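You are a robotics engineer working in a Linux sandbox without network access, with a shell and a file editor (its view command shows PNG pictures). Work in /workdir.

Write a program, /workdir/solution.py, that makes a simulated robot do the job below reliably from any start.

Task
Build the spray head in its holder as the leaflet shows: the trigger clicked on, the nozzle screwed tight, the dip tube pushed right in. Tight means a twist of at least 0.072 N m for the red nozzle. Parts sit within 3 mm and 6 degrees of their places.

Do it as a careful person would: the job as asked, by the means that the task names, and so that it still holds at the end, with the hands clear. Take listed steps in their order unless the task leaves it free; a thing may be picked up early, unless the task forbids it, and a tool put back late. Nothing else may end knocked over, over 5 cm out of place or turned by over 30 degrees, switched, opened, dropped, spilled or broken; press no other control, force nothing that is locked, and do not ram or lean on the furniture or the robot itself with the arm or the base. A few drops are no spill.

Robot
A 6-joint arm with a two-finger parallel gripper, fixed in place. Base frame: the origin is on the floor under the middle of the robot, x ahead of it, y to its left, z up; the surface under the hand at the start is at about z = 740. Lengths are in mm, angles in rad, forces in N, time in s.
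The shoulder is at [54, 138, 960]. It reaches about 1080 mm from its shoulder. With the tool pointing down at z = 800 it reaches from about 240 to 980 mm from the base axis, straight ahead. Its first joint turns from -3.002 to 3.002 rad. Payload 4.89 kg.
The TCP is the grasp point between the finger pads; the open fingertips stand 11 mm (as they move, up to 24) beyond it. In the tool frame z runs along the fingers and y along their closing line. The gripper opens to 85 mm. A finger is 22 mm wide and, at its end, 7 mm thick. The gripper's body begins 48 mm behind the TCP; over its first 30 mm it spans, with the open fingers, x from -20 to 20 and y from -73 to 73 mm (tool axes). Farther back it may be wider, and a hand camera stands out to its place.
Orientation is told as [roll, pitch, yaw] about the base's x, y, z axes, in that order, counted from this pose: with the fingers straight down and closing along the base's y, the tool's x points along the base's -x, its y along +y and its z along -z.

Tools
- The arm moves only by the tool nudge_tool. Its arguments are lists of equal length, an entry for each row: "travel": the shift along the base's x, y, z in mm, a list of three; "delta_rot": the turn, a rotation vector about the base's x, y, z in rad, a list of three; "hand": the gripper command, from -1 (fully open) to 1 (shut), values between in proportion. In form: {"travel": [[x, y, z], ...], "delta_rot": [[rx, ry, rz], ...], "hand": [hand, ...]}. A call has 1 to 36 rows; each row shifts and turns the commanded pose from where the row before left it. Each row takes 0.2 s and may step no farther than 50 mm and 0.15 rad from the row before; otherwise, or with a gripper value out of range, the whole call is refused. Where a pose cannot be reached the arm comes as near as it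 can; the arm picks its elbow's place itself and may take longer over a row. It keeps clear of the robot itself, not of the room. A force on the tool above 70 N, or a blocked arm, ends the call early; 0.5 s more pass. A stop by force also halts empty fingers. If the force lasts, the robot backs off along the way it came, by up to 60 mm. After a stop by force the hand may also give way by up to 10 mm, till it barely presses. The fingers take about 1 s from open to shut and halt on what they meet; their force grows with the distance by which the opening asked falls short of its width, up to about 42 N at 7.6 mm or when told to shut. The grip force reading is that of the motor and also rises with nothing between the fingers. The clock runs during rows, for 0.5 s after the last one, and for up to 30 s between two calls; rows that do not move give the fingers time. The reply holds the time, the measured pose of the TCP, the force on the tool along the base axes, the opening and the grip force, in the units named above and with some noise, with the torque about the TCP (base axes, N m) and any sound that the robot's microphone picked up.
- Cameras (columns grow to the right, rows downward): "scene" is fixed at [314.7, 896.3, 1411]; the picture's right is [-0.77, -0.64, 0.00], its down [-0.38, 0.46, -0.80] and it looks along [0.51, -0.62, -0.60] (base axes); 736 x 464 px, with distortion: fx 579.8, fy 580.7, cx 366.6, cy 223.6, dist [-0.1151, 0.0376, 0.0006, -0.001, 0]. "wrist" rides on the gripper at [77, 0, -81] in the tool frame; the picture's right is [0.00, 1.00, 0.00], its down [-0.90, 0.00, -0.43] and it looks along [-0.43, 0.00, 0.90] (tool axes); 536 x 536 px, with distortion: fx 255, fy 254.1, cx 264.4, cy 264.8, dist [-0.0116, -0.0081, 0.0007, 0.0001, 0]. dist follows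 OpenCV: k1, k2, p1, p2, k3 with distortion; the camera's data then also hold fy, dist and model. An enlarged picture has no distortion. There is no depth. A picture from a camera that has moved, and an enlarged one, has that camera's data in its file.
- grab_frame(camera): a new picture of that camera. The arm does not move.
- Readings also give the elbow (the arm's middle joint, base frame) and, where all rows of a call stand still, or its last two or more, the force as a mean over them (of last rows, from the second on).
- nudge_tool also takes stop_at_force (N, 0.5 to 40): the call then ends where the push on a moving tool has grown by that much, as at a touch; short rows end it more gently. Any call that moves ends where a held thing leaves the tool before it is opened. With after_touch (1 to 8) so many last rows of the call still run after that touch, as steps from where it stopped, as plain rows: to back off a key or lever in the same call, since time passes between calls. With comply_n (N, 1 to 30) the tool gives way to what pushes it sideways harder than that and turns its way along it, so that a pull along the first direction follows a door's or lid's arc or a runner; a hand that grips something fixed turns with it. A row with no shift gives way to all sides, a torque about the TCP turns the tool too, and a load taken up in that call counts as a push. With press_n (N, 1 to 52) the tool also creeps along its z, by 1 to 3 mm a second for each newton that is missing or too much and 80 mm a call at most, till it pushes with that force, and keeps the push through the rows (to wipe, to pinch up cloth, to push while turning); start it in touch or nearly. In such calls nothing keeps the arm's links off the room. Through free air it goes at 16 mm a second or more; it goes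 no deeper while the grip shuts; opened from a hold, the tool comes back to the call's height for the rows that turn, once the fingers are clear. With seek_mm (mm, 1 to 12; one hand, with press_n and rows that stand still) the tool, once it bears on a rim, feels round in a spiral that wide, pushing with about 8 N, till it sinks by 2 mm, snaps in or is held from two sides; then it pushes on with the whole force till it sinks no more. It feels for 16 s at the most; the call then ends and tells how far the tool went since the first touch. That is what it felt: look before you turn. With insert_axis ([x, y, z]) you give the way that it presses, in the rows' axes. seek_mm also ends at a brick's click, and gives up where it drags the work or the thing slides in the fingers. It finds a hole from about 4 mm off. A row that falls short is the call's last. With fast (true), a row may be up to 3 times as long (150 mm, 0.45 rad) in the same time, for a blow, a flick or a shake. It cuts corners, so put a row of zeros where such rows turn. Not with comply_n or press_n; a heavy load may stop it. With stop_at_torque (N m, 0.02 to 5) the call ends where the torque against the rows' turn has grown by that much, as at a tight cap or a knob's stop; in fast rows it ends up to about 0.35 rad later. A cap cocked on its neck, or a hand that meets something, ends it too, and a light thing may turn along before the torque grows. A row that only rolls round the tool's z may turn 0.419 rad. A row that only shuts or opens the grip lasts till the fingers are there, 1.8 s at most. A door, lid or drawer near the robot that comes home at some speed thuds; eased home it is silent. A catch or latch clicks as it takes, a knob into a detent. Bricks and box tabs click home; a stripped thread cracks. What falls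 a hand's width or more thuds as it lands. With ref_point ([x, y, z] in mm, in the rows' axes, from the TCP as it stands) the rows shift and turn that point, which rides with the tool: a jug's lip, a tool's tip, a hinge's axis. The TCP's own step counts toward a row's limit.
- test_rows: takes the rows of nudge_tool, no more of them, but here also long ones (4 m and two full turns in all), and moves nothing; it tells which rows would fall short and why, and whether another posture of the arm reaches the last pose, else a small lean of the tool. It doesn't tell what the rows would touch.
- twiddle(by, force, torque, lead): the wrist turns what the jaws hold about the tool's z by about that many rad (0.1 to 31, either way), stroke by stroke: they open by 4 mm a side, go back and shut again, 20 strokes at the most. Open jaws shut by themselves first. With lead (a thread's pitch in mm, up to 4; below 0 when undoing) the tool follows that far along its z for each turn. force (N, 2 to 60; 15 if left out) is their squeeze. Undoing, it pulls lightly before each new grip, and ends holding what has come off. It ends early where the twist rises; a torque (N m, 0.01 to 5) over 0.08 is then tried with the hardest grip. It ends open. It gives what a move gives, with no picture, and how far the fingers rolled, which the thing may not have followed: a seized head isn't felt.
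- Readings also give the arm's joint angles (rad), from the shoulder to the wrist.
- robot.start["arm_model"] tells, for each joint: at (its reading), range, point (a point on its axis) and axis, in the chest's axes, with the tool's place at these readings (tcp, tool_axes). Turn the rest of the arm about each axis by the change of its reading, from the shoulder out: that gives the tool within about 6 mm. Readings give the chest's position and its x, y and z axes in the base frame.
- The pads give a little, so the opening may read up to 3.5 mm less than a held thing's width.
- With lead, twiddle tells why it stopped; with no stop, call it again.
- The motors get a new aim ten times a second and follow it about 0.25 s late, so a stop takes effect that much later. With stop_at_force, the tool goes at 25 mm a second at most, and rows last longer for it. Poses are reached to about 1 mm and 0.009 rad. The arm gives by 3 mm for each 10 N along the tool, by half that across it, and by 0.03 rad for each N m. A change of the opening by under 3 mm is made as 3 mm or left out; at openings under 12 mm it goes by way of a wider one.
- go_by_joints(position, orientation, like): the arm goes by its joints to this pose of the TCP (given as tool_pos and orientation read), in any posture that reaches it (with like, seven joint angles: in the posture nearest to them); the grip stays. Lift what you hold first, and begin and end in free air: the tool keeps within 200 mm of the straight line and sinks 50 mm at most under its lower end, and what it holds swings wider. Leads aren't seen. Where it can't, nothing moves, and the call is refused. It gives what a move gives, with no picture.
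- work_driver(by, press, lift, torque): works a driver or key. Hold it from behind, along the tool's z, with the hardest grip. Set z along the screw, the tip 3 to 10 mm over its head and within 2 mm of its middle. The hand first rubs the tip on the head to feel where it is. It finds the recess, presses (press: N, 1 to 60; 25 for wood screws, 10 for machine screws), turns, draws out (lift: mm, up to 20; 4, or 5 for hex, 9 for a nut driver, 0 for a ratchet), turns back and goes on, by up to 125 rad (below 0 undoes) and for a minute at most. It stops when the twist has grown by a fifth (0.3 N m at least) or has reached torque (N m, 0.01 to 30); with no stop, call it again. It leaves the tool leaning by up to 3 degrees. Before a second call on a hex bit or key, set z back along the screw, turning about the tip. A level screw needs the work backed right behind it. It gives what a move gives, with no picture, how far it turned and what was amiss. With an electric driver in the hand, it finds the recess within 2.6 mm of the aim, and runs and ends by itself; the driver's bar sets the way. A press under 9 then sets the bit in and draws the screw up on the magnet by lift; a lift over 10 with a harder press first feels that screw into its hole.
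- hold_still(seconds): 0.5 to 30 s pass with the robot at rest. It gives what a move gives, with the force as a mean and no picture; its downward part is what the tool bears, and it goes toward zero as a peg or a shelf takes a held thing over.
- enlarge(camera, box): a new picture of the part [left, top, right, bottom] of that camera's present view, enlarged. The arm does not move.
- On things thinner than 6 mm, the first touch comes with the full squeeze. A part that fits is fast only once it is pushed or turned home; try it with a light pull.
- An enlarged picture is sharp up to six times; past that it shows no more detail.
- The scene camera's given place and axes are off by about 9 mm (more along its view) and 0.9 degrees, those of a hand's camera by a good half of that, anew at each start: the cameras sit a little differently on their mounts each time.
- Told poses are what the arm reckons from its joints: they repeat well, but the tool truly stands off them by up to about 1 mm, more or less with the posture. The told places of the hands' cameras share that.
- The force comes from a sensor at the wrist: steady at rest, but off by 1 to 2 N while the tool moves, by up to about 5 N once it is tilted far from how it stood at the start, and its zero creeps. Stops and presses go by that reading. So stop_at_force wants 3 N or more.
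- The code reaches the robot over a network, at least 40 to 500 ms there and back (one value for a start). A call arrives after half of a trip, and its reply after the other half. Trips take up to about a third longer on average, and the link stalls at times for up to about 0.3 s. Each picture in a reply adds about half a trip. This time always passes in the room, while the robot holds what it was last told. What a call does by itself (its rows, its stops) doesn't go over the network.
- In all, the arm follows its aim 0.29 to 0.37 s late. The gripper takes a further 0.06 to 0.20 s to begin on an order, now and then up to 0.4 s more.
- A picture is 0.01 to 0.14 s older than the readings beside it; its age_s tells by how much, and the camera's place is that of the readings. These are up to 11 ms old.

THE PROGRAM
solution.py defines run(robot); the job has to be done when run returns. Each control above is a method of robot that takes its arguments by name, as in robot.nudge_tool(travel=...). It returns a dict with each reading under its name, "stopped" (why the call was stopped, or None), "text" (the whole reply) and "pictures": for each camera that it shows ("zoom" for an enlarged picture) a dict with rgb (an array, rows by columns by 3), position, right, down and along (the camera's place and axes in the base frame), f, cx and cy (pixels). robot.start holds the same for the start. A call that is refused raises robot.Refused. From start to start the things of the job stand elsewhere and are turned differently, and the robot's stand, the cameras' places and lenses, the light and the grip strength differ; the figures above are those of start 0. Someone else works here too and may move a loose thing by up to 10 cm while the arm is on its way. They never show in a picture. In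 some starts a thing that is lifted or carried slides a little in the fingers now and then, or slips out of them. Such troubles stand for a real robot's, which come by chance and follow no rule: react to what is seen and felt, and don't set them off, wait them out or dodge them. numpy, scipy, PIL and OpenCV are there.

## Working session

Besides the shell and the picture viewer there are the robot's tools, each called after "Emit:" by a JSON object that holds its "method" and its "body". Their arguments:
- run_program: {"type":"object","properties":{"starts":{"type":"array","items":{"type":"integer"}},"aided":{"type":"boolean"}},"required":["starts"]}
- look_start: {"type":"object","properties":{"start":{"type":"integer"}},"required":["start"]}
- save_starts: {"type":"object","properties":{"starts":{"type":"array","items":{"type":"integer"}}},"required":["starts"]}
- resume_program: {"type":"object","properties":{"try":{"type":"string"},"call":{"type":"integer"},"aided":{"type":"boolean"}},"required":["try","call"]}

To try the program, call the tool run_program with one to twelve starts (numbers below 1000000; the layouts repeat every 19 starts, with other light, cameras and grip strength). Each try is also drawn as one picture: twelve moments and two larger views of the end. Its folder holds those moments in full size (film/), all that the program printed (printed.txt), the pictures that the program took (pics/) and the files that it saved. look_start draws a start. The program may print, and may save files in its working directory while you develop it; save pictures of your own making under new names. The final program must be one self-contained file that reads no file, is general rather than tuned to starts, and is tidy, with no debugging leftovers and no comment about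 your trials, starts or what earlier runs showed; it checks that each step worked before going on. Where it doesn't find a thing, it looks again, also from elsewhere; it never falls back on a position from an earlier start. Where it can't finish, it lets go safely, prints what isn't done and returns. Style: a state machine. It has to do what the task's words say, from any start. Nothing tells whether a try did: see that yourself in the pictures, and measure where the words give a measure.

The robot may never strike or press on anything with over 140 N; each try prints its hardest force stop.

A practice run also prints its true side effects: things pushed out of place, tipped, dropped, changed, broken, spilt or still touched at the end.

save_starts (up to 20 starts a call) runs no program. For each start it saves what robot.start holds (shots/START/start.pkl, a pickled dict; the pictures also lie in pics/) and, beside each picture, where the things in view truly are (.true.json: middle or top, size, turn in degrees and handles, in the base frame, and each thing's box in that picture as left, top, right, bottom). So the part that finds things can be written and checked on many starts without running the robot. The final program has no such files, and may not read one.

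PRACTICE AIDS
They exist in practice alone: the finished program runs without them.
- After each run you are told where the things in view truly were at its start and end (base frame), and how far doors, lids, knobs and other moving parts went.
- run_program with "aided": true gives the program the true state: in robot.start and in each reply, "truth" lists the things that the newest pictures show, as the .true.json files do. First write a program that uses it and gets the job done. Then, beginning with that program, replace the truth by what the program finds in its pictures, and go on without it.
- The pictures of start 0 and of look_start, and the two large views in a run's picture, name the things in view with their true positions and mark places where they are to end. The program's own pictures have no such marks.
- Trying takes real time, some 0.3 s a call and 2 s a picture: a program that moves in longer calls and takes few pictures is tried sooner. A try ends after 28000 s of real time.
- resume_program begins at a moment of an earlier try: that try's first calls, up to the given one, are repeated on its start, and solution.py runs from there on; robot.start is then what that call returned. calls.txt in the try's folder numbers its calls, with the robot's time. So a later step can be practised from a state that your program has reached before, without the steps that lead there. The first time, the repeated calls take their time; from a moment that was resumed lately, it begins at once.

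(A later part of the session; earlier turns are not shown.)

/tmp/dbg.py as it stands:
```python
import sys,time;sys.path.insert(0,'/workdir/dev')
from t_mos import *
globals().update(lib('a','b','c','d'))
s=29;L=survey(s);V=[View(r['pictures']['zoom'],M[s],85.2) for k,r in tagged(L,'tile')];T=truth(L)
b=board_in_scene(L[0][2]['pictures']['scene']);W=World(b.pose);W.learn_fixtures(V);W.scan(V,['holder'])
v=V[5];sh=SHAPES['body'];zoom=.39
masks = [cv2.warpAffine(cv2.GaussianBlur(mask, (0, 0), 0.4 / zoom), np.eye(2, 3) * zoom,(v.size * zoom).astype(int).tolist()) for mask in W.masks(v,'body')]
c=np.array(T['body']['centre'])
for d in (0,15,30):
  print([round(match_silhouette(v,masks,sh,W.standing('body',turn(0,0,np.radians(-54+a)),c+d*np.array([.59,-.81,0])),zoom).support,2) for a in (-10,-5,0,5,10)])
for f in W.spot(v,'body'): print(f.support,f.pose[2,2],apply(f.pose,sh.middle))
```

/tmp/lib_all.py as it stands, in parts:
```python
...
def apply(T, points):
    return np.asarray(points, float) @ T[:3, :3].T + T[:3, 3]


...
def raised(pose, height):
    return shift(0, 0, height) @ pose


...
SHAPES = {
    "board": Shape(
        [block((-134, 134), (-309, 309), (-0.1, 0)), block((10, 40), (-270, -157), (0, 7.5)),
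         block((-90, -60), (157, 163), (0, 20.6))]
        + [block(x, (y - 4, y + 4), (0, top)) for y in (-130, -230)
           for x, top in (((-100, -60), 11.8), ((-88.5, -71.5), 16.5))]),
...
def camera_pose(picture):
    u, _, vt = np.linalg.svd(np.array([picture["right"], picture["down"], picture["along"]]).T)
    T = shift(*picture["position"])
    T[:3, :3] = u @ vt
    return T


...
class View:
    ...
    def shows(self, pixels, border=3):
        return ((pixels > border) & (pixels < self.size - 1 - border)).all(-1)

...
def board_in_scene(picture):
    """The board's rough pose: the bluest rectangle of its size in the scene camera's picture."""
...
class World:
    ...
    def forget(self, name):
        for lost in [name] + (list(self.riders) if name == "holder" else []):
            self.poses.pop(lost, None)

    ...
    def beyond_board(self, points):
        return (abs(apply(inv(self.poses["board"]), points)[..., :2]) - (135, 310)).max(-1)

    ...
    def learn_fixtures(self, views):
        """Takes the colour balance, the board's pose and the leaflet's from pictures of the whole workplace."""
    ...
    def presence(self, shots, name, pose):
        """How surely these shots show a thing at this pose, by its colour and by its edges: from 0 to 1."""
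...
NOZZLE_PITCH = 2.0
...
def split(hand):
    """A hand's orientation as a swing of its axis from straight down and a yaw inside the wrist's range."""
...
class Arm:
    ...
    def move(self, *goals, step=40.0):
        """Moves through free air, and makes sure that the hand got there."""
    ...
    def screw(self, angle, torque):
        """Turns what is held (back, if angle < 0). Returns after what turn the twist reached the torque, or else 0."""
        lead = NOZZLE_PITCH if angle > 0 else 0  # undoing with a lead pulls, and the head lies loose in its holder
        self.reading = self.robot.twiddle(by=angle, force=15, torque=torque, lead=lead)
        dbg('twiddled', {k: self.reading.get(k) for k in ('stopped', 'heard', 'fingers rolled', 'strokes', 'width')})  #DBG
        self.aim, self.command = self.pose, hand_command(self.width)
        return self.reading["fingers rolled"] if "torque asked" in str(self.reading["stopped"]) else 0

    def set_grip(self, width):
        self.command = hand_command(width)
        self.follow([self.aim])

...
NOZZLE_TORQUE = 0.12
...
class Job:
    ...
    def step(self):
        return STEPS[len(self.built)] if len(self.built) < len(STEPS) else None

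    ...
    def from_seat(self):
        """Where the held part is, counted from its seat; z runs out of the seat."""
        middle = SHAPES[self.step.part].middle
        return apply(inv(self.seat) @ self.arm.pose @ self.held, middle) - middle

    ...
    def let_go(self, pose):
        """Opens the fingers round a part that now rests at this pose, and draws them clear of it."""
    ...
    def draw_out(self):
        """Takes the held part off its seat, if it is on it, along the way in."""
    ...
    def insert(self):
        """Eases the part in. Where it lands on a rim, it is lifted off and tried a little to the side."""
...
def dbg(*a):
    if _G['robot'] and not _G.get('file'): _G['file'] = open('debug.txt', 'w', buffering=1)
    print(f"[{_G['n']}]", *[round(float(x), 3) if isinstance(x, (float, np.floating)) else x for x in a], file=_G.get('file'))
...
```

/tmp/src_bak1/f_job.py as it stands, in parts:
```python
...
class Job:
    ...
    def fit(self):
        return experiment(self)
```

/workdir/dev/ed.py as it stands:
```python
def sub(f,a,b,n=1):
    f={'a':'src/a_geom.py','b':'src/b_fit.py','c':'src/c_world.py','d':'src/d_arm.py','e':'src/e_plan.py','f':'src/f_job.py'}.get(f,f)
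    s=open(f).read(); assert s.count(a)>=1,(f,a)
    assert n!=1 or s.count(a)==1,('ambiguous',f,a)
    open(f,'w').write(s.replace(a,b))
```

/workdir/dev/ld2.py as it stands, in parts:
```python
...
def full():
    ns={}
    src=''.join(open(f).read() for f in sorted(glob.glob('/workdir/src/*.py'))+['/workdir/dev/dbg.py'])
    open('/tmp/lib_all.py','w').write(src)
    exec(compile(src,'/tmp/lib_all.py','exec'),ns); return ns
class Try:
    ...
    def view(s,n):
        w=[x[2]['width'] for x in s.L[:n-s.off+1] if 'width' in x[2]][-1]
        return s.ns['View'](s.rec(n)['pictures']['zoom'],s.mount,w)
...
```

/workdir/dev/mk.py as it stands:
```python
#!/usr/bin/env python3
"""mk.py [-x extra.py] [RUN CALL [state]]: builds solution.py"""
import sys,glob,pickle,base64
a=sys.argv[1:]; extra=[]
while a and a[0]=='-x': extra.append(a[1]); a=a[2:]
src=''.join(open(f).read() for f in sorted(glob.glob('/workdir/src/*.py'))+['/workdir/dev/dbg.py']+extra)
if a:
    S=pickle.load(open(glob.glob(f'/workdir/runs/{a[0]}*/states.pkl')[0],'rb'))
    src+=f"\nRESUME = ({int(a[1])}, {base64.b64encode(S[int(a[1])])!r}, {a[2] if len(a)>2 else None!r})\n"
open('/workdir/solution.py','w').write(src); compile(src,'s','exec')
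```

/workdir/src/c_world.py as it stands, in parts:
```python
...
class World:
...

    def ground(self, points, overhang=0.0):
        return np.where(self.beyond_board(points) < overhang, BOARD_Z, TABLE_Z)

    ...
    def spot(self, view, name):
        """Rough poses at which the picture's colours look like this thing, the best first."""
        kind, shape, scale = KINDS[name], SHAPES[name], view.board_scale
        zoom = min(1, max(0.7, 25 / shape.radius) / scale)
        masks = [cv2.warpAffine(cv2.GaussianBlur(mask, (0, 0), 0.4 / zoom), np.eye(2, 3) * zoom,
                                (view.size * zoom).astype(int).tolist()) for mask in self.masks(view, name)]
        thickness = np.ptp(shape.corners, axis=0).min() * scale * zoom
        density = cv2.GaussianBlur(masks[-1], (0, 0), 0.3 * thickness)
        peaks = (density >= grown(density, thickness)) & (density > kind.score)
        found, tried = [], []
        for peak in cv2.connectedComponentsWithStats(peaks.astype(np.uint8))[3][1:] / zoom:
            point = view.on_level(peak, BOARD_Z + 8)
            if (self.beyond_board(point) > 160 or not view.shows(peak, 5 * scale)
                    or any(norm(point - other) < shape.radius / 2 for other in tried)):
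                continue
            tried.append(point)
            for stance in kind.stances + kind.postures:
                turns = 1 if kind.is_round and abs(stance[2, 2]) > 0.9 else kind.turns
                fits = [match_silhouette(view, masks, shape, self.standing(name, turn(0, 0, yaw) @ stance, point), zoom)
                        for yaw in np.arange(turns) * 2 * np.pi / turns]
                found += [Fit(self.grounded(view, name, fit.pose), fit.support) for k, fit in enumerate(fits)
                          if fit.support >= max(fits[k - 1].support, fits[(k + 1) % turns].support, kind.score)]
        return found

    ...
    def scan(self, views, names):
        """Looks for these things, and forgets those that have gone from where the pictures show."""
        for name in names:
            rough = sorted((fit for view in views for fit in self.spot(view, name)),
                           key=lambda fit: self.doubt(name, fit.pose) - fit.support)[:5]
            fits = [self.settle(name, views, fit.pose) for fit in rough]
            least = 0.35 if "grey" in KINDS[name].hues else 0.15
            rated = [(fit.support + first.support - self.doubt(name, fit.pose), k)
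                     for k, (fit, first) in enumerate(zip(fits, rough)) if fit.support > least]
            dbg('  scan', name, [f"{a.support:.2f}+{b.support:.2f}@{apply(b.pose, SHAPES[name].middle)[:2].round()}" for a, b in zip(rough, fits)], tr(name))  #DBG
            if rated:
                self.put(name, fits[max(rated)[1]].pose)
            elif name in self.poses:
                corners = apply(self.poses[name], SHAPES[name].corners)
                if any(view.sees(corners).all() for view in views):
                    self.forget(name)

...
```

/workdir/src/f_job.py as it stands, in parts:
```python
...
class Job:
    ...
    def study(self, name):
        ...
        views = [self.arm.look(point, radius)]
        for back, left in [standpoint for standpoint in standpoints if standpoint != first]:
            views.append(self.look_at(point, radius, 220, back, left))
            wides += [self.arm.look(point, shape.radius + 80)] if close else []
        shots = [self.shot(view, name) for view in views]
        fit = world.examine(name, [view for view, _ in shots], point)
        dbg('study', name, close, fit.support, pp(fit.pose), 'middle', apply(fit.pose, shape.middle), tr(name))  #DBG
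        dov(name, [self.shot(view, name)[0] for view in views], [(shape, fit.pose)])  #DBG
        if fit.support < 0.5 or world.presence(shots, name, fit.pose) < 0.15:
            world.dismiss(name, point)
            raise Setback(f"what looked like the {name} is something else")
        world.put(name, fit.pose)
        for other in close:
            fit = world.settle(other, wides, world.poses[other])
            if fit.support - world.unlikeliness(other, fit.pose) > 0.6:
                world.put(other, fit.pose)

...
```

```bash
cd /workdir; cp -r src dev/src_037; cat > /tmp/e1.py <<'EOF'
import sys; sys.path.insert(0,'dev')
from ed import sub
sub('d','''    def screw(self, angle, torque):
        """Turns what is held (back, if angle < 0). Returns after what turn the twist reached the torque, or else 0."""
        lead = NOZZLE_PITCH if angle > 0 else 0  # undoing with a lead pulls, and the head lies loose in its holder
        self.reading = self.robot.twiddle(by=angle, force=15, torque=torque, lead=lead)
''','''    def screw(self, length, pitch, torque):
        """Screws what is held on, by a length at most. Returns after what length it met the torque, or None."""
        self.reading = self.robot.twiddle(by=2 * np.pi * length / pitch, force=15, torque=torque, lead=pitch)
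''')
sub('d','''        return self.reading["fingers rolled"] if "torque asked" in str(self.reading["stopped"]) else 0
''','''        tight = "torque asked" in str(self.reading["stopped"])
        return self.reading["fingers rolled"] * pitch / (2 * np.pi) if tight else None
''')
sub('d','''NOZZLE_PITCH = 2.0
''','')
sub('f','''NOZZLE_TORQUE = 0.12
NOZZLE_TURN = 4 * np.pi  # the length of its thread
''','''THREAD_LENGTH, THREAD_PITCH, NOZZLE_TORQUE = 4.0, 2.0, 0.12
''')
sub('f','''            if step.part == "nozzle" and self.from_seat[2] < step.entered:
                arm.screw(-1.3 * NOZZLE_TURN, 3 * NOZZLE_TORQUE)
                arm.move(raised(arm.aim, max(step.loose - self.from_seat[2], 0)))
                arm.set_grip(0)
''','')
sub('f','''    def over_seat(self, out''','''    @property
    def on_thread(self):
        """Whether the held part is the nozzle and has met its thread: a pull would now lift the whole head."""
        return (self.step.part == "nozzle" and "body" in self.world.poses and norm(self.from_seat[:2]) < 4
                and -10 < self.from_seat[2] < self.step.entered)

    def over_seat(self, out''')
sub('f','''        if self.gripping:
            self.draw_out()
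        elif''','''        if self.gripping and self.on_thread:
            self.let_go(self.seat)
        elif self.gripping:
            self.draw_out()
        elif''')
sub('f','''        world.forget(name)
        self.draw_out()
''','''        world.forget(name)
        if self.for_seat and self.on_thread:
            return self.screw_nozzle
        self.draw_out()
''')
sub('f','''        self.fastened = self.arm.screw(2 * NOZZLE_TURN, NOZZLE_TORQUE) > NOZZLE_TURN / 2
''','''        to_go = min(self.from_seat[2], THREAD_LENGTH)
        went = self.arm.screw(2 * THREAD_LENGTH, THREAD_PITCH, NOZZLE_TORQUE)
        dbg('screw', to_go, went)  #DBG
        self.fastened = went is not None and went > to_go - THREAD_LENGTH / 2
''')
sub('f','''        world.learn_fixtures(views)
''','''        if "leaflet" not in world.poses:
            world.learn_fixtures(views)
''')
EOF
python3 /tmp/e1.py; grep -n "" runs/037_start127/debug.txt | sed -n '/HOOK dropped spring/,$p' | cut -c1-200 | grep -v "in hand\|line up\|examine" | tail -70; ls runs/037_start127 | head -5; cat shots/3/pics/*scene.true.json | head -c 1500
```

```text
390:[594]   scan tube ['0.34+0.27@[369. 157.]', '0.34+0.23@[372. 155.]', '0.33+0.29@[349. 212.]', '0.31+0.27@[338. 222.]'] TRUE [54.0, 255.0, 5.0] yaw -178.0 tilt 148
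391:[594] setback: the tube is not where it was
392:[594] STATE recover tube t=1132 cpu=183
393:[595] STATE find tube t=1135 cpu=183
394:[595] STATE survey tube t=1135 cpu=183
395:[607]   scan tube ['0.34+0.24@[402. 230.]', '0.37+0.21@[336. 320.]', '0.36+0.37@[351.  59.]', '0.35+0.36@[348.  59.]', '0.35+0.37@[348.  57.]'] TRUE [54.0, 255.0, 5.0] yaw -178.0 tilt 148
396:[607] survey {'board': array([570., 371., 759.]), 'leaflet': array([846., 458., 873.]), 'holder': array([577., 339., 772.]), 'body': array([581., 392., 810.]), 'spring': array([580., 393., 801.]),
397:[607] STATE find tube t=1152 cpu=190
398:[609]   scan tube [] TRUE [54.0, 255.0, 5.0] yaw -178.0 tilt 148
399:[611]   scan tube ['0.56+0.50@[353. -59.]', '0.55+0.51@[353. -59.]', '0.55+0.50@[353. -59.]', '0.51+0.47@[ 364. -109.]', '0.51+0.58@[358. -83.]'] TRUE [54.0, 255.0, 5.0] yaw -178.0 tilt 148
401:[616] study tube [] 0.431 [261.55  -5.53 816.03] x->14.4 z[ 0.173 -0.957 -0.232] middle [274.69 -78.28 798.39] TRUE [54.0, 255.0, 5.0] yaw -178.0 tilt 148
402:[616] setback: what looked like the tube is something else
403:[616] STATE recover tube t=1174 cpu=200
404:[617] STATE find tube t=1182 cpu=200
405:[617] STATE survey tube t=1182 cpu=200
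406:[629]   scan tube ['0.40+0.29@[374. 256.]', '0.41+0.35@[367. 262.]', '0.31+0.41@[385. 614.]', '0.31+0.33@[371. 260.]', '0.38+0.33@[327.  94.]'] TRUE [54.0, 255.0, 5.0] yaw -178.0 tilt 148
407:[629] survey {'board': array([570., 371., 759.]), 'leaflet': array([847., 458., 872.]), 'holder': array([577., 339., 772.]), 'body': array([581., 392., 810.]), 'spring': array([580., 393., 801.]),
408:[629] STATE find tube t=1200 cpu=208
409:[631]   scan tube ['0.33+0.39@[372. 748.]', '0.38+0.78@[380. 821.]'] TRUE [54.0, 255.0, 5.0] yaw -178.0 tilt 148
411:[636] study tube [] 0.499 [369.92 830.63 745.55] x->0.8 z[-0.001  1.     0.003] middle [369.85 906.63 745.81] TRUE [54.0, 255.0, 5.0] yaw -178.0 tilt 148
412:[636] setback: what looked like the tube is something else
413:[636] STATE recover tube t=1219 cpu=216
414:[637] STATE find tube t=1227 cpu=216
415:[637] STATE survey tube t=1227 cpu=216
416:[649]   scan tube ['0.39+0.32@[311. 159.]', '0.39+0.31@[311. 159.]', '0.39+0.33@[302. 162.]', '0.36+0.36@[313. 149.]', '0.34+0.35@[313. 151.]'] TRUE [54.0, 255.0, 5.0] yaw -178.0 tilt 148
417:[649] survey {'board': array([570., 371., 759.]), 'leaflet': array([848., 459., 872.]), 'holder': array([577., 339., 772.]), 'body': array([581., 392., 810.]), 'spring': array([580., 393., 801.]),
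418:[649] STATE find tube t=1244 cpu=222
419:[651]   scan tube ['0.39+0.44@[314.  38.]', '0.38+0.43@[313.  44.]', '0.35+0.60@[334. -48.]', '0.32+0.41@[421. -40.]', '0.34+0.54@[338. -50.]'] TRUE [54.0, 255.0, 5.0] yaw -178.0 tilt 148
420:[654] setback: there is no place to look from
421:[654] STATE recover tube t=1257 cpu=224
422:[655] STATE find tube t=1260 cpu=224
423:[657]   scan tube [] TRUE [54.0, 255.0, 5.0] yaw -178.0 tilt 148
424:[659]   scan tube ['0.60+0.71@[ 381. -133.]', '0.48+0.54@[ 383. -142.]'] TRUE [54.0, 255.0, 5.0] yaw -178.0 tilt 148
426:[664] study tube [] 0.599 [302.62 -24.32 774.73] x->168.0 z[-0.194 -0.981 -0.014] middle [287.91 -98.87 773.66] TRUE [54.0, 255.0, 5.0] yaw -178.0 tilt 148
427:[664] STATE plan tube t=1272 cpu=234
428:[664] plan False 33 3.099 21.9 [ 272.86 -175.19  790.58] x->-101.2 z[ 0.141  0.713 -0.687] 7.698 [518.49 477.84 773.74] x->-150.0 z[ 0.605  0.35  -0.715]
429:[664] STATE pick tube t=1272 cpu=235
430:[667] confirm tube False 0.28 [-0.76 -1.36 -0.  ] 0.021
431:[667] setback: the tube has moved
432:[667] STATE recover tube t=1288 cpu=236
433:[669] STATE find tube t=1295 cpu=236
434:[669] setback: there is no place to look from
435:[669] STATE recover tube t=1295 cpu=236
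436:[670] STATE find tube t=1296 cpu=236
437:[670] setback: there is no place to look from
438:[670] STATE recover tube t=1296 cpu=236
439:[671] STATE find tube t=1298 cpu=236
440:[671] setback: there is no place to look from
441:[671] STATE recover tube t=1298 cpu=236
442:[672] STATE find tube t=1299 cpu=236
443:[672] setback: there is no place to look from
444:[672] STATE recover tube t=1299 cpu=236
445:[673] STATE find tube t=1300 cpu=236
446:[673] setback: there is no place to look from
447:[673] STATE recover tube t=1300 cpu=236
448:[674] STATE find tube t=1301 cpu=236
449:[674] setback: there is no place to look from
450:[674] STATE recover tube t=1301 cpu=236
451:[675] STATE find tube t=1302 cpu=236
452:[675] setback: there is no place to look from
453:[675] STATE recover tube t=1302 cpu=236
454:[676] STATE find tube t=1304 cpu=236
455:[676] setback: there is no place to look from
456:[676] STATE recover tube t=1304 cpu=236
457:[677] STATE find tube t=1305 cpu=236
458:[677] setback: there is no place to look from
459:[677] STATE recover tube t=1305 cpu=236
460:[678] STATE find tube t=1306 cpu=236
461:[678] setback: there is no place to look from
462:[678] STATE give_up tube t=1306 cpu=236
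calls.txt
debug.txt
film
film.png
log.pkl
{"time_s": 0.0, "things": [{"name": "spray head holder", "centre": [590.0, 320.0, 772.0], "size": [210.0, 80.0, 46.0], "yaw": -90.0, "tilt": 0, "foot_top_z": [749.0, 794.0], "box": [362, 202, 459, 306]}, {"name": "pump body", "centre": [584.0, 638.0, 785.0], "size": [78.0, 33.0, 72.0], "yaw": 101.0, "tilt": 0, "foot_top_z": [749.0, 821.0], "box": [312, 126, 345, 161]}, {"name": "steel spring", "centre": [718.0, 302.0, 746.0], "size": [12.0, 12.0, 14.0], "yaw": 132.0, "tilt": 90, "foot_top_z": [738.0, 753.0], "box": [469, 232, 477, 241]}, {"name": "blue piston", "centre": [549.0, 135.0, 761.0], "size": [15.0, 15.0, 24.0], "yaw": 53.0, "tilt": 0, "foot_top_z": [749.0, 772.0], "box": [439, 335, 450, 348]}, {"name": "orange swirl pin", "centre": [702.0, 252.0, 759.0], "size": [8.0, 8.0, 20.0], "yaw": -17.0, "tilt": 0, "foot_top_z": [749.0, 769.0], "box": [479, 249, 485, 259]}, {"name": "white dip tube", "centre": [489.0, 179.0, 766.0], "size": [152.0, 13.0, 13.0], "yaw": 82.0, "tilt": 9, "foot_top_z": [749.0, 784.0], "box": [378, 298, 418, 372]}, {"name": "green trigger", "centre": [495.0, 513.0, 765.0], "size": [79.0, 23.0, 30.0], "yaw": -90.0, "tilt": 1, "foot_top_z": [749.0, 781.0], "box": [301, 183, 326, 208]}, {"name": "red nozzle", "centre": [725.0, 16.0, 750.0], "size": [21.0, 21.0, 22.0], "yaw": -114.0, "tilt": 90, "foot_top_z": [738.0, 762.0], "box": [568, 349, 587, 363]}]}
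```

```bash
cd /workdir; cat dev/ld2.py; ls shots | tr '\n' ' '; cat > /tmp/edge.py <<'EOF'
import sys,pickle; sys.path.insert(0,'/workdir/dev')
from ld2 import *
ns=full(); globals().update({k:v for k,v in ns.items() if not k.startswith('__')})
ims=[]
for s in (0,1,2,4,5,6,7,8,9,10,11,12):
    st=pickle.load(open(f'/workdir/shots/{s}/start.pkl','rb')); p=st['pictures']['scene']
    b=board_in_scene(p).pose
    im=np.ascontiguousarray(p['rgb']).copy()
    lens=np.array([[p["f"],0,p["cx"]],[0,p["fy"],p["cy"]],[0,0,1]])
    def pr(P): return cv2.projectPoints(apply(inv(camera_pose(p)),apply(b,P)),np.zeros(3),np.zeros(3),lens,np.array(p['dist']))[0][:,0]
    for P,c in (([(-134,y,0) for y in range(-309,310,20)],(255,255,0)),([(-180,y,-8.7) for y in range(-470,470,20)],(255,0,0)),([(x,470,-8.7) for x in range(-180,300,20)],(255,0,0)),([(x,-470,-8.7) for x in range(-180,300,20)],(255,0,0))):
        for u,v in pr(np.array(P,float)): cv2.circle(im,(int(u),int(v)),2,c,-1)
    ims.append(cv2.resize(im,None,fx=0.7,fy=0.7,interpolation=cv2.INTER_AREA))
cv2.imwrite('/tmp/edge.png',np.vstack([np.hstack(ims[i:i+3]) for i in range(0,12,3)])[...,::-1])
EOF
python3 /tmp/edge.py
```

```text
import pickle,glob,sys,os,numpy as np,cv2
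def full():
    ns={}
    src=''.join(open(f).read() for f in sorted(glob.glob('/workdir/src/*.py'))+['/workdir/dev/dbg.py'])
    open('/tmp/lib_all.py','w').write(src)
    exec(compile(src,'/tmp/lib_all.py','exec'),ns); return ns
class Try:
    def __init__(s,ns,run):
        s.ns=ns; s.dir=glob.glob(f'/workdir/runs/{run}')[0]
        s.L=pickle.load(open(s.dir+'/log.pkl','rb')); s.S=pickle.load(open(s.dir+'/states.pkl','rb'))
        s.off=min(s.S)
        pics=sorted(glob.glob(s.dir+'/pics/*_zoom.png'),key=lambda f:int(os.path.basename(f).split('_')[0]))
        en=[k for k,x in enumerate(s.L) if 'zoom' in x[2]['pictures'] and k>0]
        s.files=dict(zip(en[::-1],pics[::-1]))
    def job(s,n):
        name,data,reading=pickle.loads(s.S[n]); job=object.__new__(s.ns['Job']); job.__dict__.update(s.ns['_revive'](data)); job.arm.reading=reading
        s.mount=job.arm.mount
        return job
    def rec(s,n):
        r=s.L[n-s.off][2]
        if 'zoom' in r['pictures'] and 'rgb' not in r['pictures']['zoom']:
            r=dict(r,pictures=dict(zoom=dict(r['pictures']['zoom'],rgb=cv2.imread(s.files[n-s.off])[...,::-1].copy())))
        return r
    def view(s,n):
        w=[x[2]['width'] for x in s.L[:n-s.off+1] if 'width' in x[2]][-1]
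        return s.ns['View'](s.rec(n)['pictures']['zoom'],s.mount,w)
    def truth(s,n,name):
        for x in s.L[:n-s.off+1][::-1]:
            for t in x[2].get('truth') or []:
                if t['name'].split()[-1]==name: return t
def draw(v,items,box=None,k=1,count=600):
    im=np.ascontiguousarray(v.rgb)
    x0,y0,x1,y1=box or (0,0,*v.size)
    im=cv2.resize(im[y0:y1,x0:x1],None,fx=k,fy=k,interpolation=cv2.INTER_CUBIC)
    for it in items:
        px=v.edges(it[0],it[1],count)[1] if not isinstance(it,np.ndarray) else v.project(it)
        for u,w in px: cv2.circle(im,(int(round((u-x0+.5)*k-.5)),int(round((w-y0+.5)*k-.5))),1 if k>1 else 0,(255,255,0),-1)
    return im[...,::-1]
0 1 10 11 12 13 14 15 16 17 18 2 3 4 5 6 7 8 9 
```

View /tmp/edge.png

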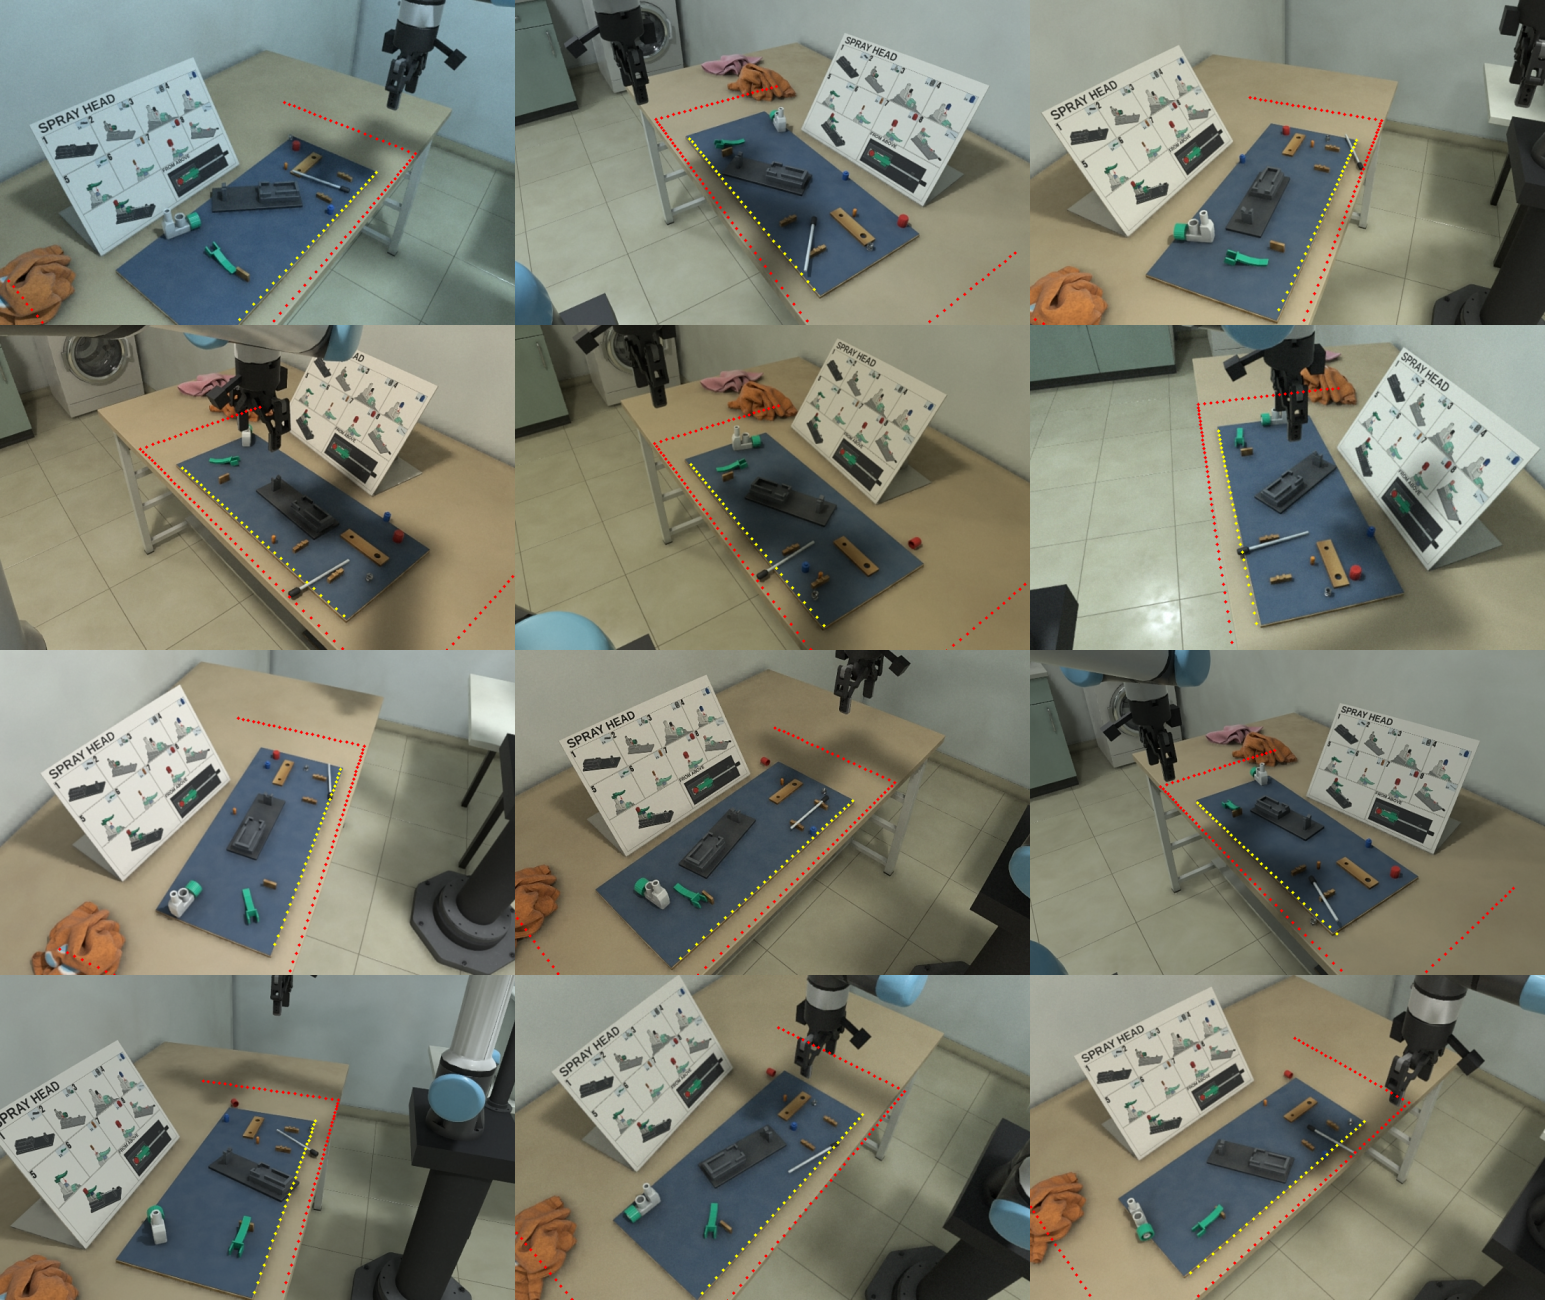

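```bash
cd /workdir; cat > /tmp/e2.py <<'EOF'
import sys; sys.path.insert(0,'dev')
from ed import sub
sub('c','''    def ground(self, points, overhang=0.0):''','''    def in_workplace(self, point):
        """Whether a point is over the board or the table round it, which ends soon on the robot's side."""
        return self.beyond_board(point) < 160 and apply(inv(self.poses["board"]), point)[0] > -190

    def ground(self, points, overhang=0.0):''')
sub('c','''            if (self.beyond_board(point) > 160 or not view.shows(peak, 5 * scale)''','''            if (not self.in_workplace(point) or not view.shows(peak, 5 * scale)''')
sub('c','''                     for k, (fit, first) in enumerate(zip(fits, rough)) if fit.support > least]''','''                     for k, (fit, first) in enumerate(zip(fits, rough))
                     if fit.support > least and self.in_workplace(apply(fit.pose, SHAPES[name].middle))]''')
sub('f','''        if fit.support < 0.5 or world.presence(shots, name, fit.pose) < 0.15:''','''        if (fit.support < 0.5 or world.presence(shots, name, fit.pose) < 0.15
                or not world.in_workplace(apply(fit.pose, shape.middle))):''')
EOF
python3 /tmp/e2.py; python3 dev/mk.py 037_start131 499
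```

```text
(no output)
```

Emit:
{"method": "resume_program", "body": {"try": "037_start131", "call": 499, "aided": true}}

```text
start 131: the program ran to its end; ended at 1372 s after 212 calls; force stops 0; side effects: none; picture: runs/038_start131/film.png
truly, at the start (base frame, mm): spray head holder middle [740.0, 370.0, 772.0], turned -90.0 degrees; pump body middle [810.0, 650.0, 785.0], turned 76.0 degrees; steel spring middle [867.0, 322.0, 747.0], turned 105.0 degrees; blue piston middle [701.0, 168.0, 761.0], turned -13.0 degrees; orange swirl pin middle [645.0, 224.0, 759.0], turned 41.0 degrees; white dip tube middle [568.0, 195.0, 745.0], turned -91.0 degrees; green trigger middle [682.0, 533.0, 757.0], turned 65.0 degrees; red nozzle middle [841.0, 126.0, 760.0], turned -147.0 degrees
truly, at the end (base frame, mm): spray head holder middle [740.0, 370.0, 772.0], turned -90.0 degrees; pump body middle [741.0, 422.0, 809.0], turned -89.0 degrees; blue piston middle [741.0, 423.0, 819.0], turned 77.0 degrees; white dip tube middle [568.0, 195.0, 745.0], turned -91.0 degrees; green trigger middle [741.0, 415.0, 834.0], turned -88.0 degrees; red nozzle middle [740.0, 447.0, 844.0], turned -145.0 degrees; blue work board middle [720.0, 370.0, 755.0], turned -90.0 degrees; leaflet middle [1010.0, 340.0, 873.0], turned -96.0 degrees
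setback: the fingers met something on the way down to the tube
setback: the fingers met something on the way down to the tube
setback: the fingers met something on the way down to the tube
setback: the fingers met something on the way down to the tube
setback: there is no room to grip the tube
setback: there is no room to grip the tube
setback: there is no room to grip the tube
setback: there is no room to grip the tube
setback: there is no room to grip the tube
setback: there is no room to grip the tube
setback: there is no room to grip the tube
not done: tube
```

```bash
cd /workdir; cut -c1-230 runs/038_start131/debug.txt | grep -v "in hand\|line up" | head -130; ls runs/038_start131/*.jpg | head -40
```

```text
[499] STATE plan nozzle t=891 cpu=2
[499] plan True 0 2.948 26.5 [741.53 447.61 871.12] x->-150.7 z[-0.002 -0.008 -1.   ] 4.382 [-0.    0.   32.68] x->-65.6 z[ 0. -0. -1.]
[499] STATE pick nozzle t=891 cpu=3
[502] confirm nozzle False 0.77 [0.36 0.14 0.  ] -0.0
[506] gripped 20.8 of 21.0 short 0.0 standoff 23 [0.  0.4 1.1] [-0.03, 0.01, 0.01]
[506] STATE screw_nozzle nozzle t=902 cpu=3
[507]   stopped: the twist at the wrist rose to the torque asked for
[507] twiddled {'stopped': 'the twist at the wrist rose to the torque asked for', 'heard': None, 'fingers rolled': 12.601, 'strokes': 7, 'width': 31.4}
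[507] screw 3.857 4.011
[507] STATE release nozzle t=961 cpu=3
[509] STATE inspect nozzle t=964 cpu=3
[516] base 0.71 [-0.67  0.04 -0.  ] 0.022
[516] AFTER nozzle 0.783 0.732 [-0.09 -0.1 ] [0.26] 0.016 True TRUE [740.0, 447.0, 844.0] yaw -145.0 tilt 0 TRUE [741.0, 422.0, 809.0] yaw -89.0 tilt 0
[516] STATE find tube t=974 cpu=5
[523]   examine ['0.50(0.90/0.0/1)', '-0.28(0.65/-0.1/-6)', '0.53(0.92/0.0/1)', '0.52(0.91/0.0/1)']
[523] study tube [] 0.92 [569.71 271.16 742.99] x->-160.6 z[-0.012 -0.999  0.03 ] middle [568.82 195.2  745.27] TRUE [568.0, 195.0, 745.0] yaw -91.0 tilt 16
[523] STATE plan tube t=983 cpu=11
[523] STATE shove tube t=983 cpu=12
[523] shove [577.46 270.16 767.47] x->180.0 z[ 0.435 -0.    -0.9  ] [547.56 270.16 767.47] x->180.0 z[ 0.435 -0.    -0.9  ]
[526]   stopped: stopped in row 7: the force on the tool changed by as much as was asked; the commanded pose now lies on the row's line, as far along as the tool got
[528] setback: the fingers met something on the way down to the tube
[528] STATE recover tube t=1000 cpu=12
[530] STATE find tube t=1007 cpu=12
[538]   examine ['0.50(0.90/0.0/1)', '-0.58(0.49/-0.1/-6)', '0.51(0.90/0.0/1)', '0.50(0.89/0.0/1)']
[538] study tube [] 0.905 [569.77 271.16 742.99] x->-162.4 z[-0.012 -1.     0.028] middle [568.85 195.19 745.08] TRUE [568.0, 195.0, 745.0] yaw -91.0 tilt 16
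[538] STATE plan tube t=1017 cpu=19
[538] STATE shove tube t=1017 cpu=19
[538] shove [577.52 270.16 767.47] x->-0.0 z[ 0.435 -0.    -0.9  ] [547.62 270.16 767.47] x->-0.0 z[ 0.435 -0.    -0.9  ]
[541]   stopped: stopped in row 7: the force on the tool changed by as much as was asked; the commanded pose now lies on the row's line, as far along as the tool got
[543] setback: the fingers met something on the way down to the tube
[543] STATE recover tube t=1037 cpu=20
[545] STATE find tube t=1044 cpu=20
[553]   examine ['0.49(0.90/0.0/0)', '-0.64(0.46/-0.0/-6)', '0.50(0.90/0.0/0)', '0.48(0.89/0.0/0)']
[553] study tube [] 0.901 [569.5  270.36 744.04] x->-7.1 z[-0.01  -1.     0.018] middle [568.76 194.37 745.44] TRUE [568.0, 195.0, 745.0] yaw -91.0 tilt 16
[553] STATE plan tube t=1058 cpu=29
[553] STATE shove tube t=1058 cpu=29
[553] shove [577.   271.37 767.47] x->-165.0 z[ 0.42   0.113 -0.9  ] [548.11 263.63 767.47] x->-165.0 z[ 0.42   0.113 -0.9  ]
[556]   stopped: stopped in row 8: the force on the tool changed by as much as was asked; the commanded pose now lies on the row's line, as far along as the tool got
[558] setback: the fingers met something on the way down to the tube
[558] STATE recover tube t=1078 cpu=29
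[560] STATE find tube t=1085 cpu=29
[568]   examine ['0.49(0.89/0.0/1)', '-0.39(0.61/-0.1/-6)', '0.50(0.88/0.0/1)', '0.50(0.89/0.0/1)']
[568] study tube [] 0.883 [569.62 271.14 743.  ] x->-8.3 z[-0.012 -1.     0.027] middle [568.68 195.17 745.05] TRUE [568.0, 195.0, 745.0] yaw -91.0 tilt 16
[568] STATE plan tube t=1094 cpu=35
[568] STATE shove tube t=1094 cpu=36
[568] shove [579.04 267.61 767.47] x->165.0 z[ 0.42  -0.113 -0.9  ] [550.16 275.35 767.47] x->165.0 z[ 0.42  -0.113 -0.9  ]
[571]   stopped: stopped in row 6: the force on the tool changed by as much as was asked; the commanded pose now lies on the row's line, as far along as the tool got
[573]   stopped: stopped in row 3: the force on the tool changed by as much as was asked; the commanded pose now lies on the row's line, as far along as the tool got
[575]   stopped: stopped in row 3: the force on the tool changed by as much as was asked; the commanded pose now lies on the row's line, as far along as the tool got
[577]   stopped: stopped in row 3: the force on the tool changed by as much as was asked; the commanded pose now lies on the row's line, as far along as the tool got
[579] setback: the fingers met something on the way down to the tube
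[579] STATE recover tube t=1116 cpu=36
[582] STATE find tube t=1125 cpu=36
[590]   examine ['0.49(0.90/0.0/0)', '-0.33(0.62/-0.1/-6)', '0.50(0.91/0.0/0)', '0.51(0.91/0.0/0)']
[590] study tube [] 0.907 [569.74 270.4  743.77] x->-168.3 z[-0.01 -1.    0.02] middle [568.97 194.42 745.32] TRUE [568.0, 195.0, 745.0] yaw -91.0 tilt 16
[590] STATE plan tube t=1135 cpu=45
[590] setback: there is no room to grip the tube
[590] STATE recover tube t=1135 cpu=45
[591] STATE find tube t=1146 cpu=45
[591] STATE survey tube t=1146 cpu=45
[603]   scan tube ['0.60+0.44@[574. 228.]', '0.55+0.45@[576. 235.]', '0.85+0.84@[570. 192.]', '0.53+0.73@[568. 219.]', '0.53+0.47@[577. 229.]'] TRUE [568.0, 195.0, 745.0] yaw -91.0 tilt 16
[603] survey {'board': array([721., 370., 759.]), 'leaflet': array([1015.,  340.,  873.]), 'holder': array([741., 371., 772.]), 'body': array([741., 423., 810.]), 'spring': array([741., 424., 801.]), 'piston': array([742., 423., 8
[603] STATE find tube t=1163 cpu=52
[610]   examine ['0.50(0.89/0.0/1)', '-0.57(0.47/-0.0/-5)', '0.53(0.91/0.0/1)', '0.51(0.90/0.0/1)']
[610] study tube [] 0.907 [569.82 271.05 743.  ] x->-169.1 z[-0.011 -1.     0.028] middle [568.96 195.09 745.15] TRUE [568.0, 195.0, 745.0] yaw -91.0 tilt 16
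[610] STATE plan tube t=1178 cpu=59
[610] setback: there is no room to grip the tube
[610] STATE recover tube t=1178 cpu=59
[611] STATE find tube t=1187 cpu=59
[611] STATE survey tube t=1187 cpu=59
[623]   scan tube ['0.63+0.79@[568. 201.]', '0.55+0.65@[569. 232.]', '0.85+0.83@[569. 195.]', '0.83+0.84@[569. 195.]', '0.75+0.74@[568. 195.]'] TRUE [568.0, 195.0, 745.0] yaw -91.0 tilt 16
[623] survey {'board': array([721., 370., 759.]), 'leaflet': array([1015.,  340.,  873.]), 'holder': array([741., 371., 772.]), 'body': array([741., 423., 810.]), 'spring': array([741., 424., 801.]), 'piston': array([742., 423., 8
[623] STATE find tube t=1204 cpu=63
[630]   examine ['0.11(0.93/0.0/1)', '-0.63(0.59/-0.1/-7)', '0.11(0.93/0.0/1)', '0.10(0.93/0.0/1)', '-0.64(0.62/-0.0/-3)']
[630] study tube [] 0.928 [569.95 270.38 742.99] x->-4.7 z[-0.012 -1.     0.027] middle [569.01 194.42 745.05] TRUE [568.0, 195.0, 745.0] yaw -91.0 tilt 16
[630] STATE plan tube t=1216 cpu=71
[630] setback: there is no room to grip the tube
[630] STATE recover tube t=1216 cpu=71
[631] STATE find tube t=1225 cpu=71
[631] STATE survey tube t=1225 cpu=71
[643]   scan tube ['0.53+0.47@[573. 248.]', '0.50+0.64@[570. 229.]', '0.83+0.85@[568. 196.]', '0.81+0.85@[568. 196.]', '0.78+0.81@[569. 194.]'] TRUE [568.0, 195.0, 745.0] yaw -91.0 tilt 16
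[643] survey {'board': array([721., 370., 759.]), 'leaflet': array([1015.,  340.,  873.]), 'holder': array([741., 371., 772.]), 'body': array([741., 423., 810.]), 'spring': array([741., 424., 801.]), 'piston': array([742., 423., 8
[643] STATE find tube t=1240 cpu=74
[650]   examine ['0.12(0.94/0.0/2)', '-0.53(0.57/-0.1/-5)', '0.11(0.93/0.0/2)', '-1.76(0.40/-0.2/-15)']
[650] study tube [] 0.935 [569.65 270.52 743.  ] x->-148.4 z[-0.013 -0.999  0.03 ] middle [568.7  194.56 745.28] TRUE [568.0, 195.0, 745.0] yaw -91.0 tilt 16
[650] STATE plan tube t=1251 cpu=79
[650] setback: there is no room to grip the tube
[650] STATE recover tube t=1251 cpu=79
[651] STATE find tube t=1258 cpu=79
[651] STATE survey tube t=1258 cpu=79
[663]   scan tube ['0.56+0.44@[577. 237.]', '0.55+0.75@[568. 219.]', '0.54+0.49@[576. 238.]', '0.50+0.51@[577. 240.]', '0.86+0.85@[570. 192.]'] TRUE [568.0, 195.0, 745.0] yaw -91.0 tilt 16
[663] survey {'board': array([721., 370., 759.]), 'leaflet': array([1015.,  340.,  873.]), 'holder': array([741., 371., 772.]), 'body': array([741., 423., 810.]), 'spring': array([741., 424., 801.]), 'piston': array([742., 423., 8
[663] STATE find tube t=1275 cpu=87
[670]   examine ['0.27(0.90/0.0/1)', '-0.69(0.52/-0.0/-6)', '-0.45(0.63/-0.1/-6)', '0.28(0.90/0.0/1)', '-2.25(0.73/0.2/-23)']
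[670] study tube [] 0.905 [569.67 270.38 743.06] x->-16.8 z[-0.011 -1.     0.026] middle [568.81 194.41 745.02] TRUE [568.0, 195.0, 745.0] yaw -91.0 tilt 16
[670] STATE plan tube t=1290 cpu=93
[670] setback: there is no room to grip the tube
[670] STATE recover tube t=1290 cpu=93
[671] STATE find tube t=1299 cpu=93
[671] STATE survey tube t=1299 cpu=93
[683]   scan tube ['0.62+0.87@[567. 196.]', '0.56+0.74@[568. 215.]', '0.86+0.86@[569. 195.]', '0.85+0.87@[569. 195.]', '0.82+0.87@[569. 195.]'] TRUE [568.0, 195.0, 745.0] yaw -91.0 tilt 16
[683] survey {'board': array([721., 370., 759.]), 'leaflet': array([1015.,  340.,  873.]), 'holder': array([741., 371., 772.]), 'body': array([741., 423., 810.]), 'spring': array([741., 424., 801.]), 'piston': array([742., 423., 8
[683] STATE find tube t=1316 cpu=98
[690]   examine ['0.34(0.89/0.0/1)', '-0.50(0.60/-0.1/-6)', '0.34(0.90/0.0/1)', '0.33(0.89/0.0/1)']
[690] study tube [] 0.899 [569.69 270.57 743.  ] x->-33.0 z[-0.011 -1.     0.027] middle [568.83 194.6  745.08] TRUE [568.0, 195.0, 745.0] yaw -91.0 tilt 16
[690] STATE plan tube t=1329 cpu=104
[690] setback: there is no room to grip the tube
[690] STATE recover tube t=1329 cpu=104
[691] STATE find tube t=1336 cpu=104
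[691] STATE survey tube t=1336 cpu=104
[703]   scan tube ['0.49+0.60@[570. 231.]', '0.84+0.84@[568. 196.]', '0.83+0.84@[568. 197.]', '0.79+0.75@[569. 195.]', '0.77+0.73@[569. 195.]'] TRUE [568.0, 195.0, 745.0] yaw -91.0 tilt 16
[703] survey {'board': array([721., 370., 759.]), 'leaflet': array([1015.,  340.,  873.]), 'holder': array([741., 371., 772.]), 'body': array([741., 423., 810.]), 'spring': array([741., 424., 801.]), 'piston': array([742., 423., 8
[703] STATE find tube t=1352 cpu=108
[710]   examine ['0.09(0.95/0.0/1)', '-0.76(0.56/-0.1/-8)', '0.08(0.95/0.0/1)', '0.09(0.94/0.0/1)', '-2.79(0.29/-0.1/-16)']
[710] study tube [] 0.946 [569.76 270.45 742.99] x->-164.3 z[-0.013 -1.     0.027] middle [568.8  194.49 745.05] TRUE [568.0, 195.0, 745.0] yaw -91.0 tilt 16
[710] STATE plan tube t=1363 cpu=115
[710] setback: there is no room to grip the tube
[710] STATE give_up tube t=1363 cpu=115
runs/038_start131/ov001_502_confirmnozzle.jpg
runs/038_start131/ov002_516_afternozzle.jpg
runs/038_start131/ov003_523_tube.jpg
runs/038_start131/ov004_538_tube.jpg
runs/038_start131/ov005_553_tube.jpg
runs/038_start131/ov006_568_tube.jpg
runs/038_start131/ov007_590_tube.jpg
runs/038_start131/ov008_610_tube.jpg
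runs/038_start131/ov009_630_tube.jpg
runs/038_start131/ov010_650_tube.jpg
runs/038_start131/ov011_670_tube.jpg
runs/038_start131/ov012_690_tube.jpg
runs/038_start131/ov013_710_tube.jpg
```

View /workdir/runs/038_start131/ov003_523_tube.jpg

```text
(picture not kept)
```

```bash
cd /workdir; grep -n "tube" runs/037_start131/debug.txt | cut -c1-250 | head; grep HOOK runs/037_start131/debug.txt; python3 - <<'EOF'
import json,glob
for s in range(19):
    f=glob.glob(f'/workdir/shots/{s}/pics/*scene.true.json')[0]
    T={t['name'].split()[-1]:t for t in json.load(open(f))['things']}
    print(s,T.get('tube',{}).get('centre'),T.get('tube',{}).get('yaw'))
EOF
```

```text
7:[17]   scan tube ['0.80+0.87@[569. 195.]', '0.78+0.87@[569. 195.]', '0.72+0.63@[571. 195.]', '0.71+0.68@[570. 195.]', '0.64+0.87@[569. 195.]'] TRUE [568.0, 195.0, 745.0] yaw -91.0 tilt 16
12:[17] survey {'board': array([721., 370., 759.]), 'leaflet': array([1013.,  340.,  873.]), 'holder': array([741., 370., 772.]), 'body': array([810., 651., 785.]), 'trigger': array([683., 533., 757.]), 'tube': array([569., 195., 754.]), 'nozzle': ar
264:[407] survey {'board': array([721., 370., 759.]), 'leaflet': array([1015.,  340.,  873.]), 'holder': array([741., 371., 772.]), 'tube': array([569., 195., 754.]), 'nozzle': array([842., 126., 760.]), 'body': array([742., 423., 810.]), 'spring': a
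[46] HOOK dropped body 0.34 [784.5 573.9 899.8] 0.0 TRUE [789.0, 599.0, 785.0] yaw -4.0 tilt 0
[152] HOOK dropped spring 0.21 [626.1 311.4 861. ] 0.0 TRUE [624.0, 311.0, 756.0] yaw 121.0 tilt 0
[266] HOOK dropped trigger 0.2 [635.7 437.7 876.4] 0.0 TRUE [665.0, 434.0, 759.0] yaw 82.0 tilt 90
[485] HOOK dropped nozzle 0.99 [742.9 447.8 956.4] 0.0 TRUE [741.0, 447.0, 848.0] yaw -119.0 tilt 0
0 [679.0, 194.0, 757.0] -170.0
1 [539.0, 62.0, 762.0] 46.0
2 [585.0, 76.0, 752.0] 120.0
3 [489.0, 179.0, 766.0] 82.0
4 [517.0, 158.0, 752.0] 175.0
5 [466.0, 173.0, 752.0] -174.0
6 [541.0, 182.0, 754.0] -172.0
7 [660.0, 188.0, 754.0] 106.0
8 [590.0, 138.0, 764.0] -90.0
9 [572.0, 84.0, 765.0] 71.0
10 [466.0, 139.0, 752.0] 147.0
11 [496.0, 163.0, 754.0] -109.0
12 [610.0, 130.0, 753.0] 8.0
13 [443.0, 327.0, 753.0] -79.0
14 [614.0, 251.0, 753.0] -2.0
15 [475.0, 204.0, 750.0] 76.0
16 [495.0, 72.0, 754.0] 98.0
17 [568.0, 195.0, 745.0] -91.0
18 [537.0, 118.0, 754.0] 13.0
```

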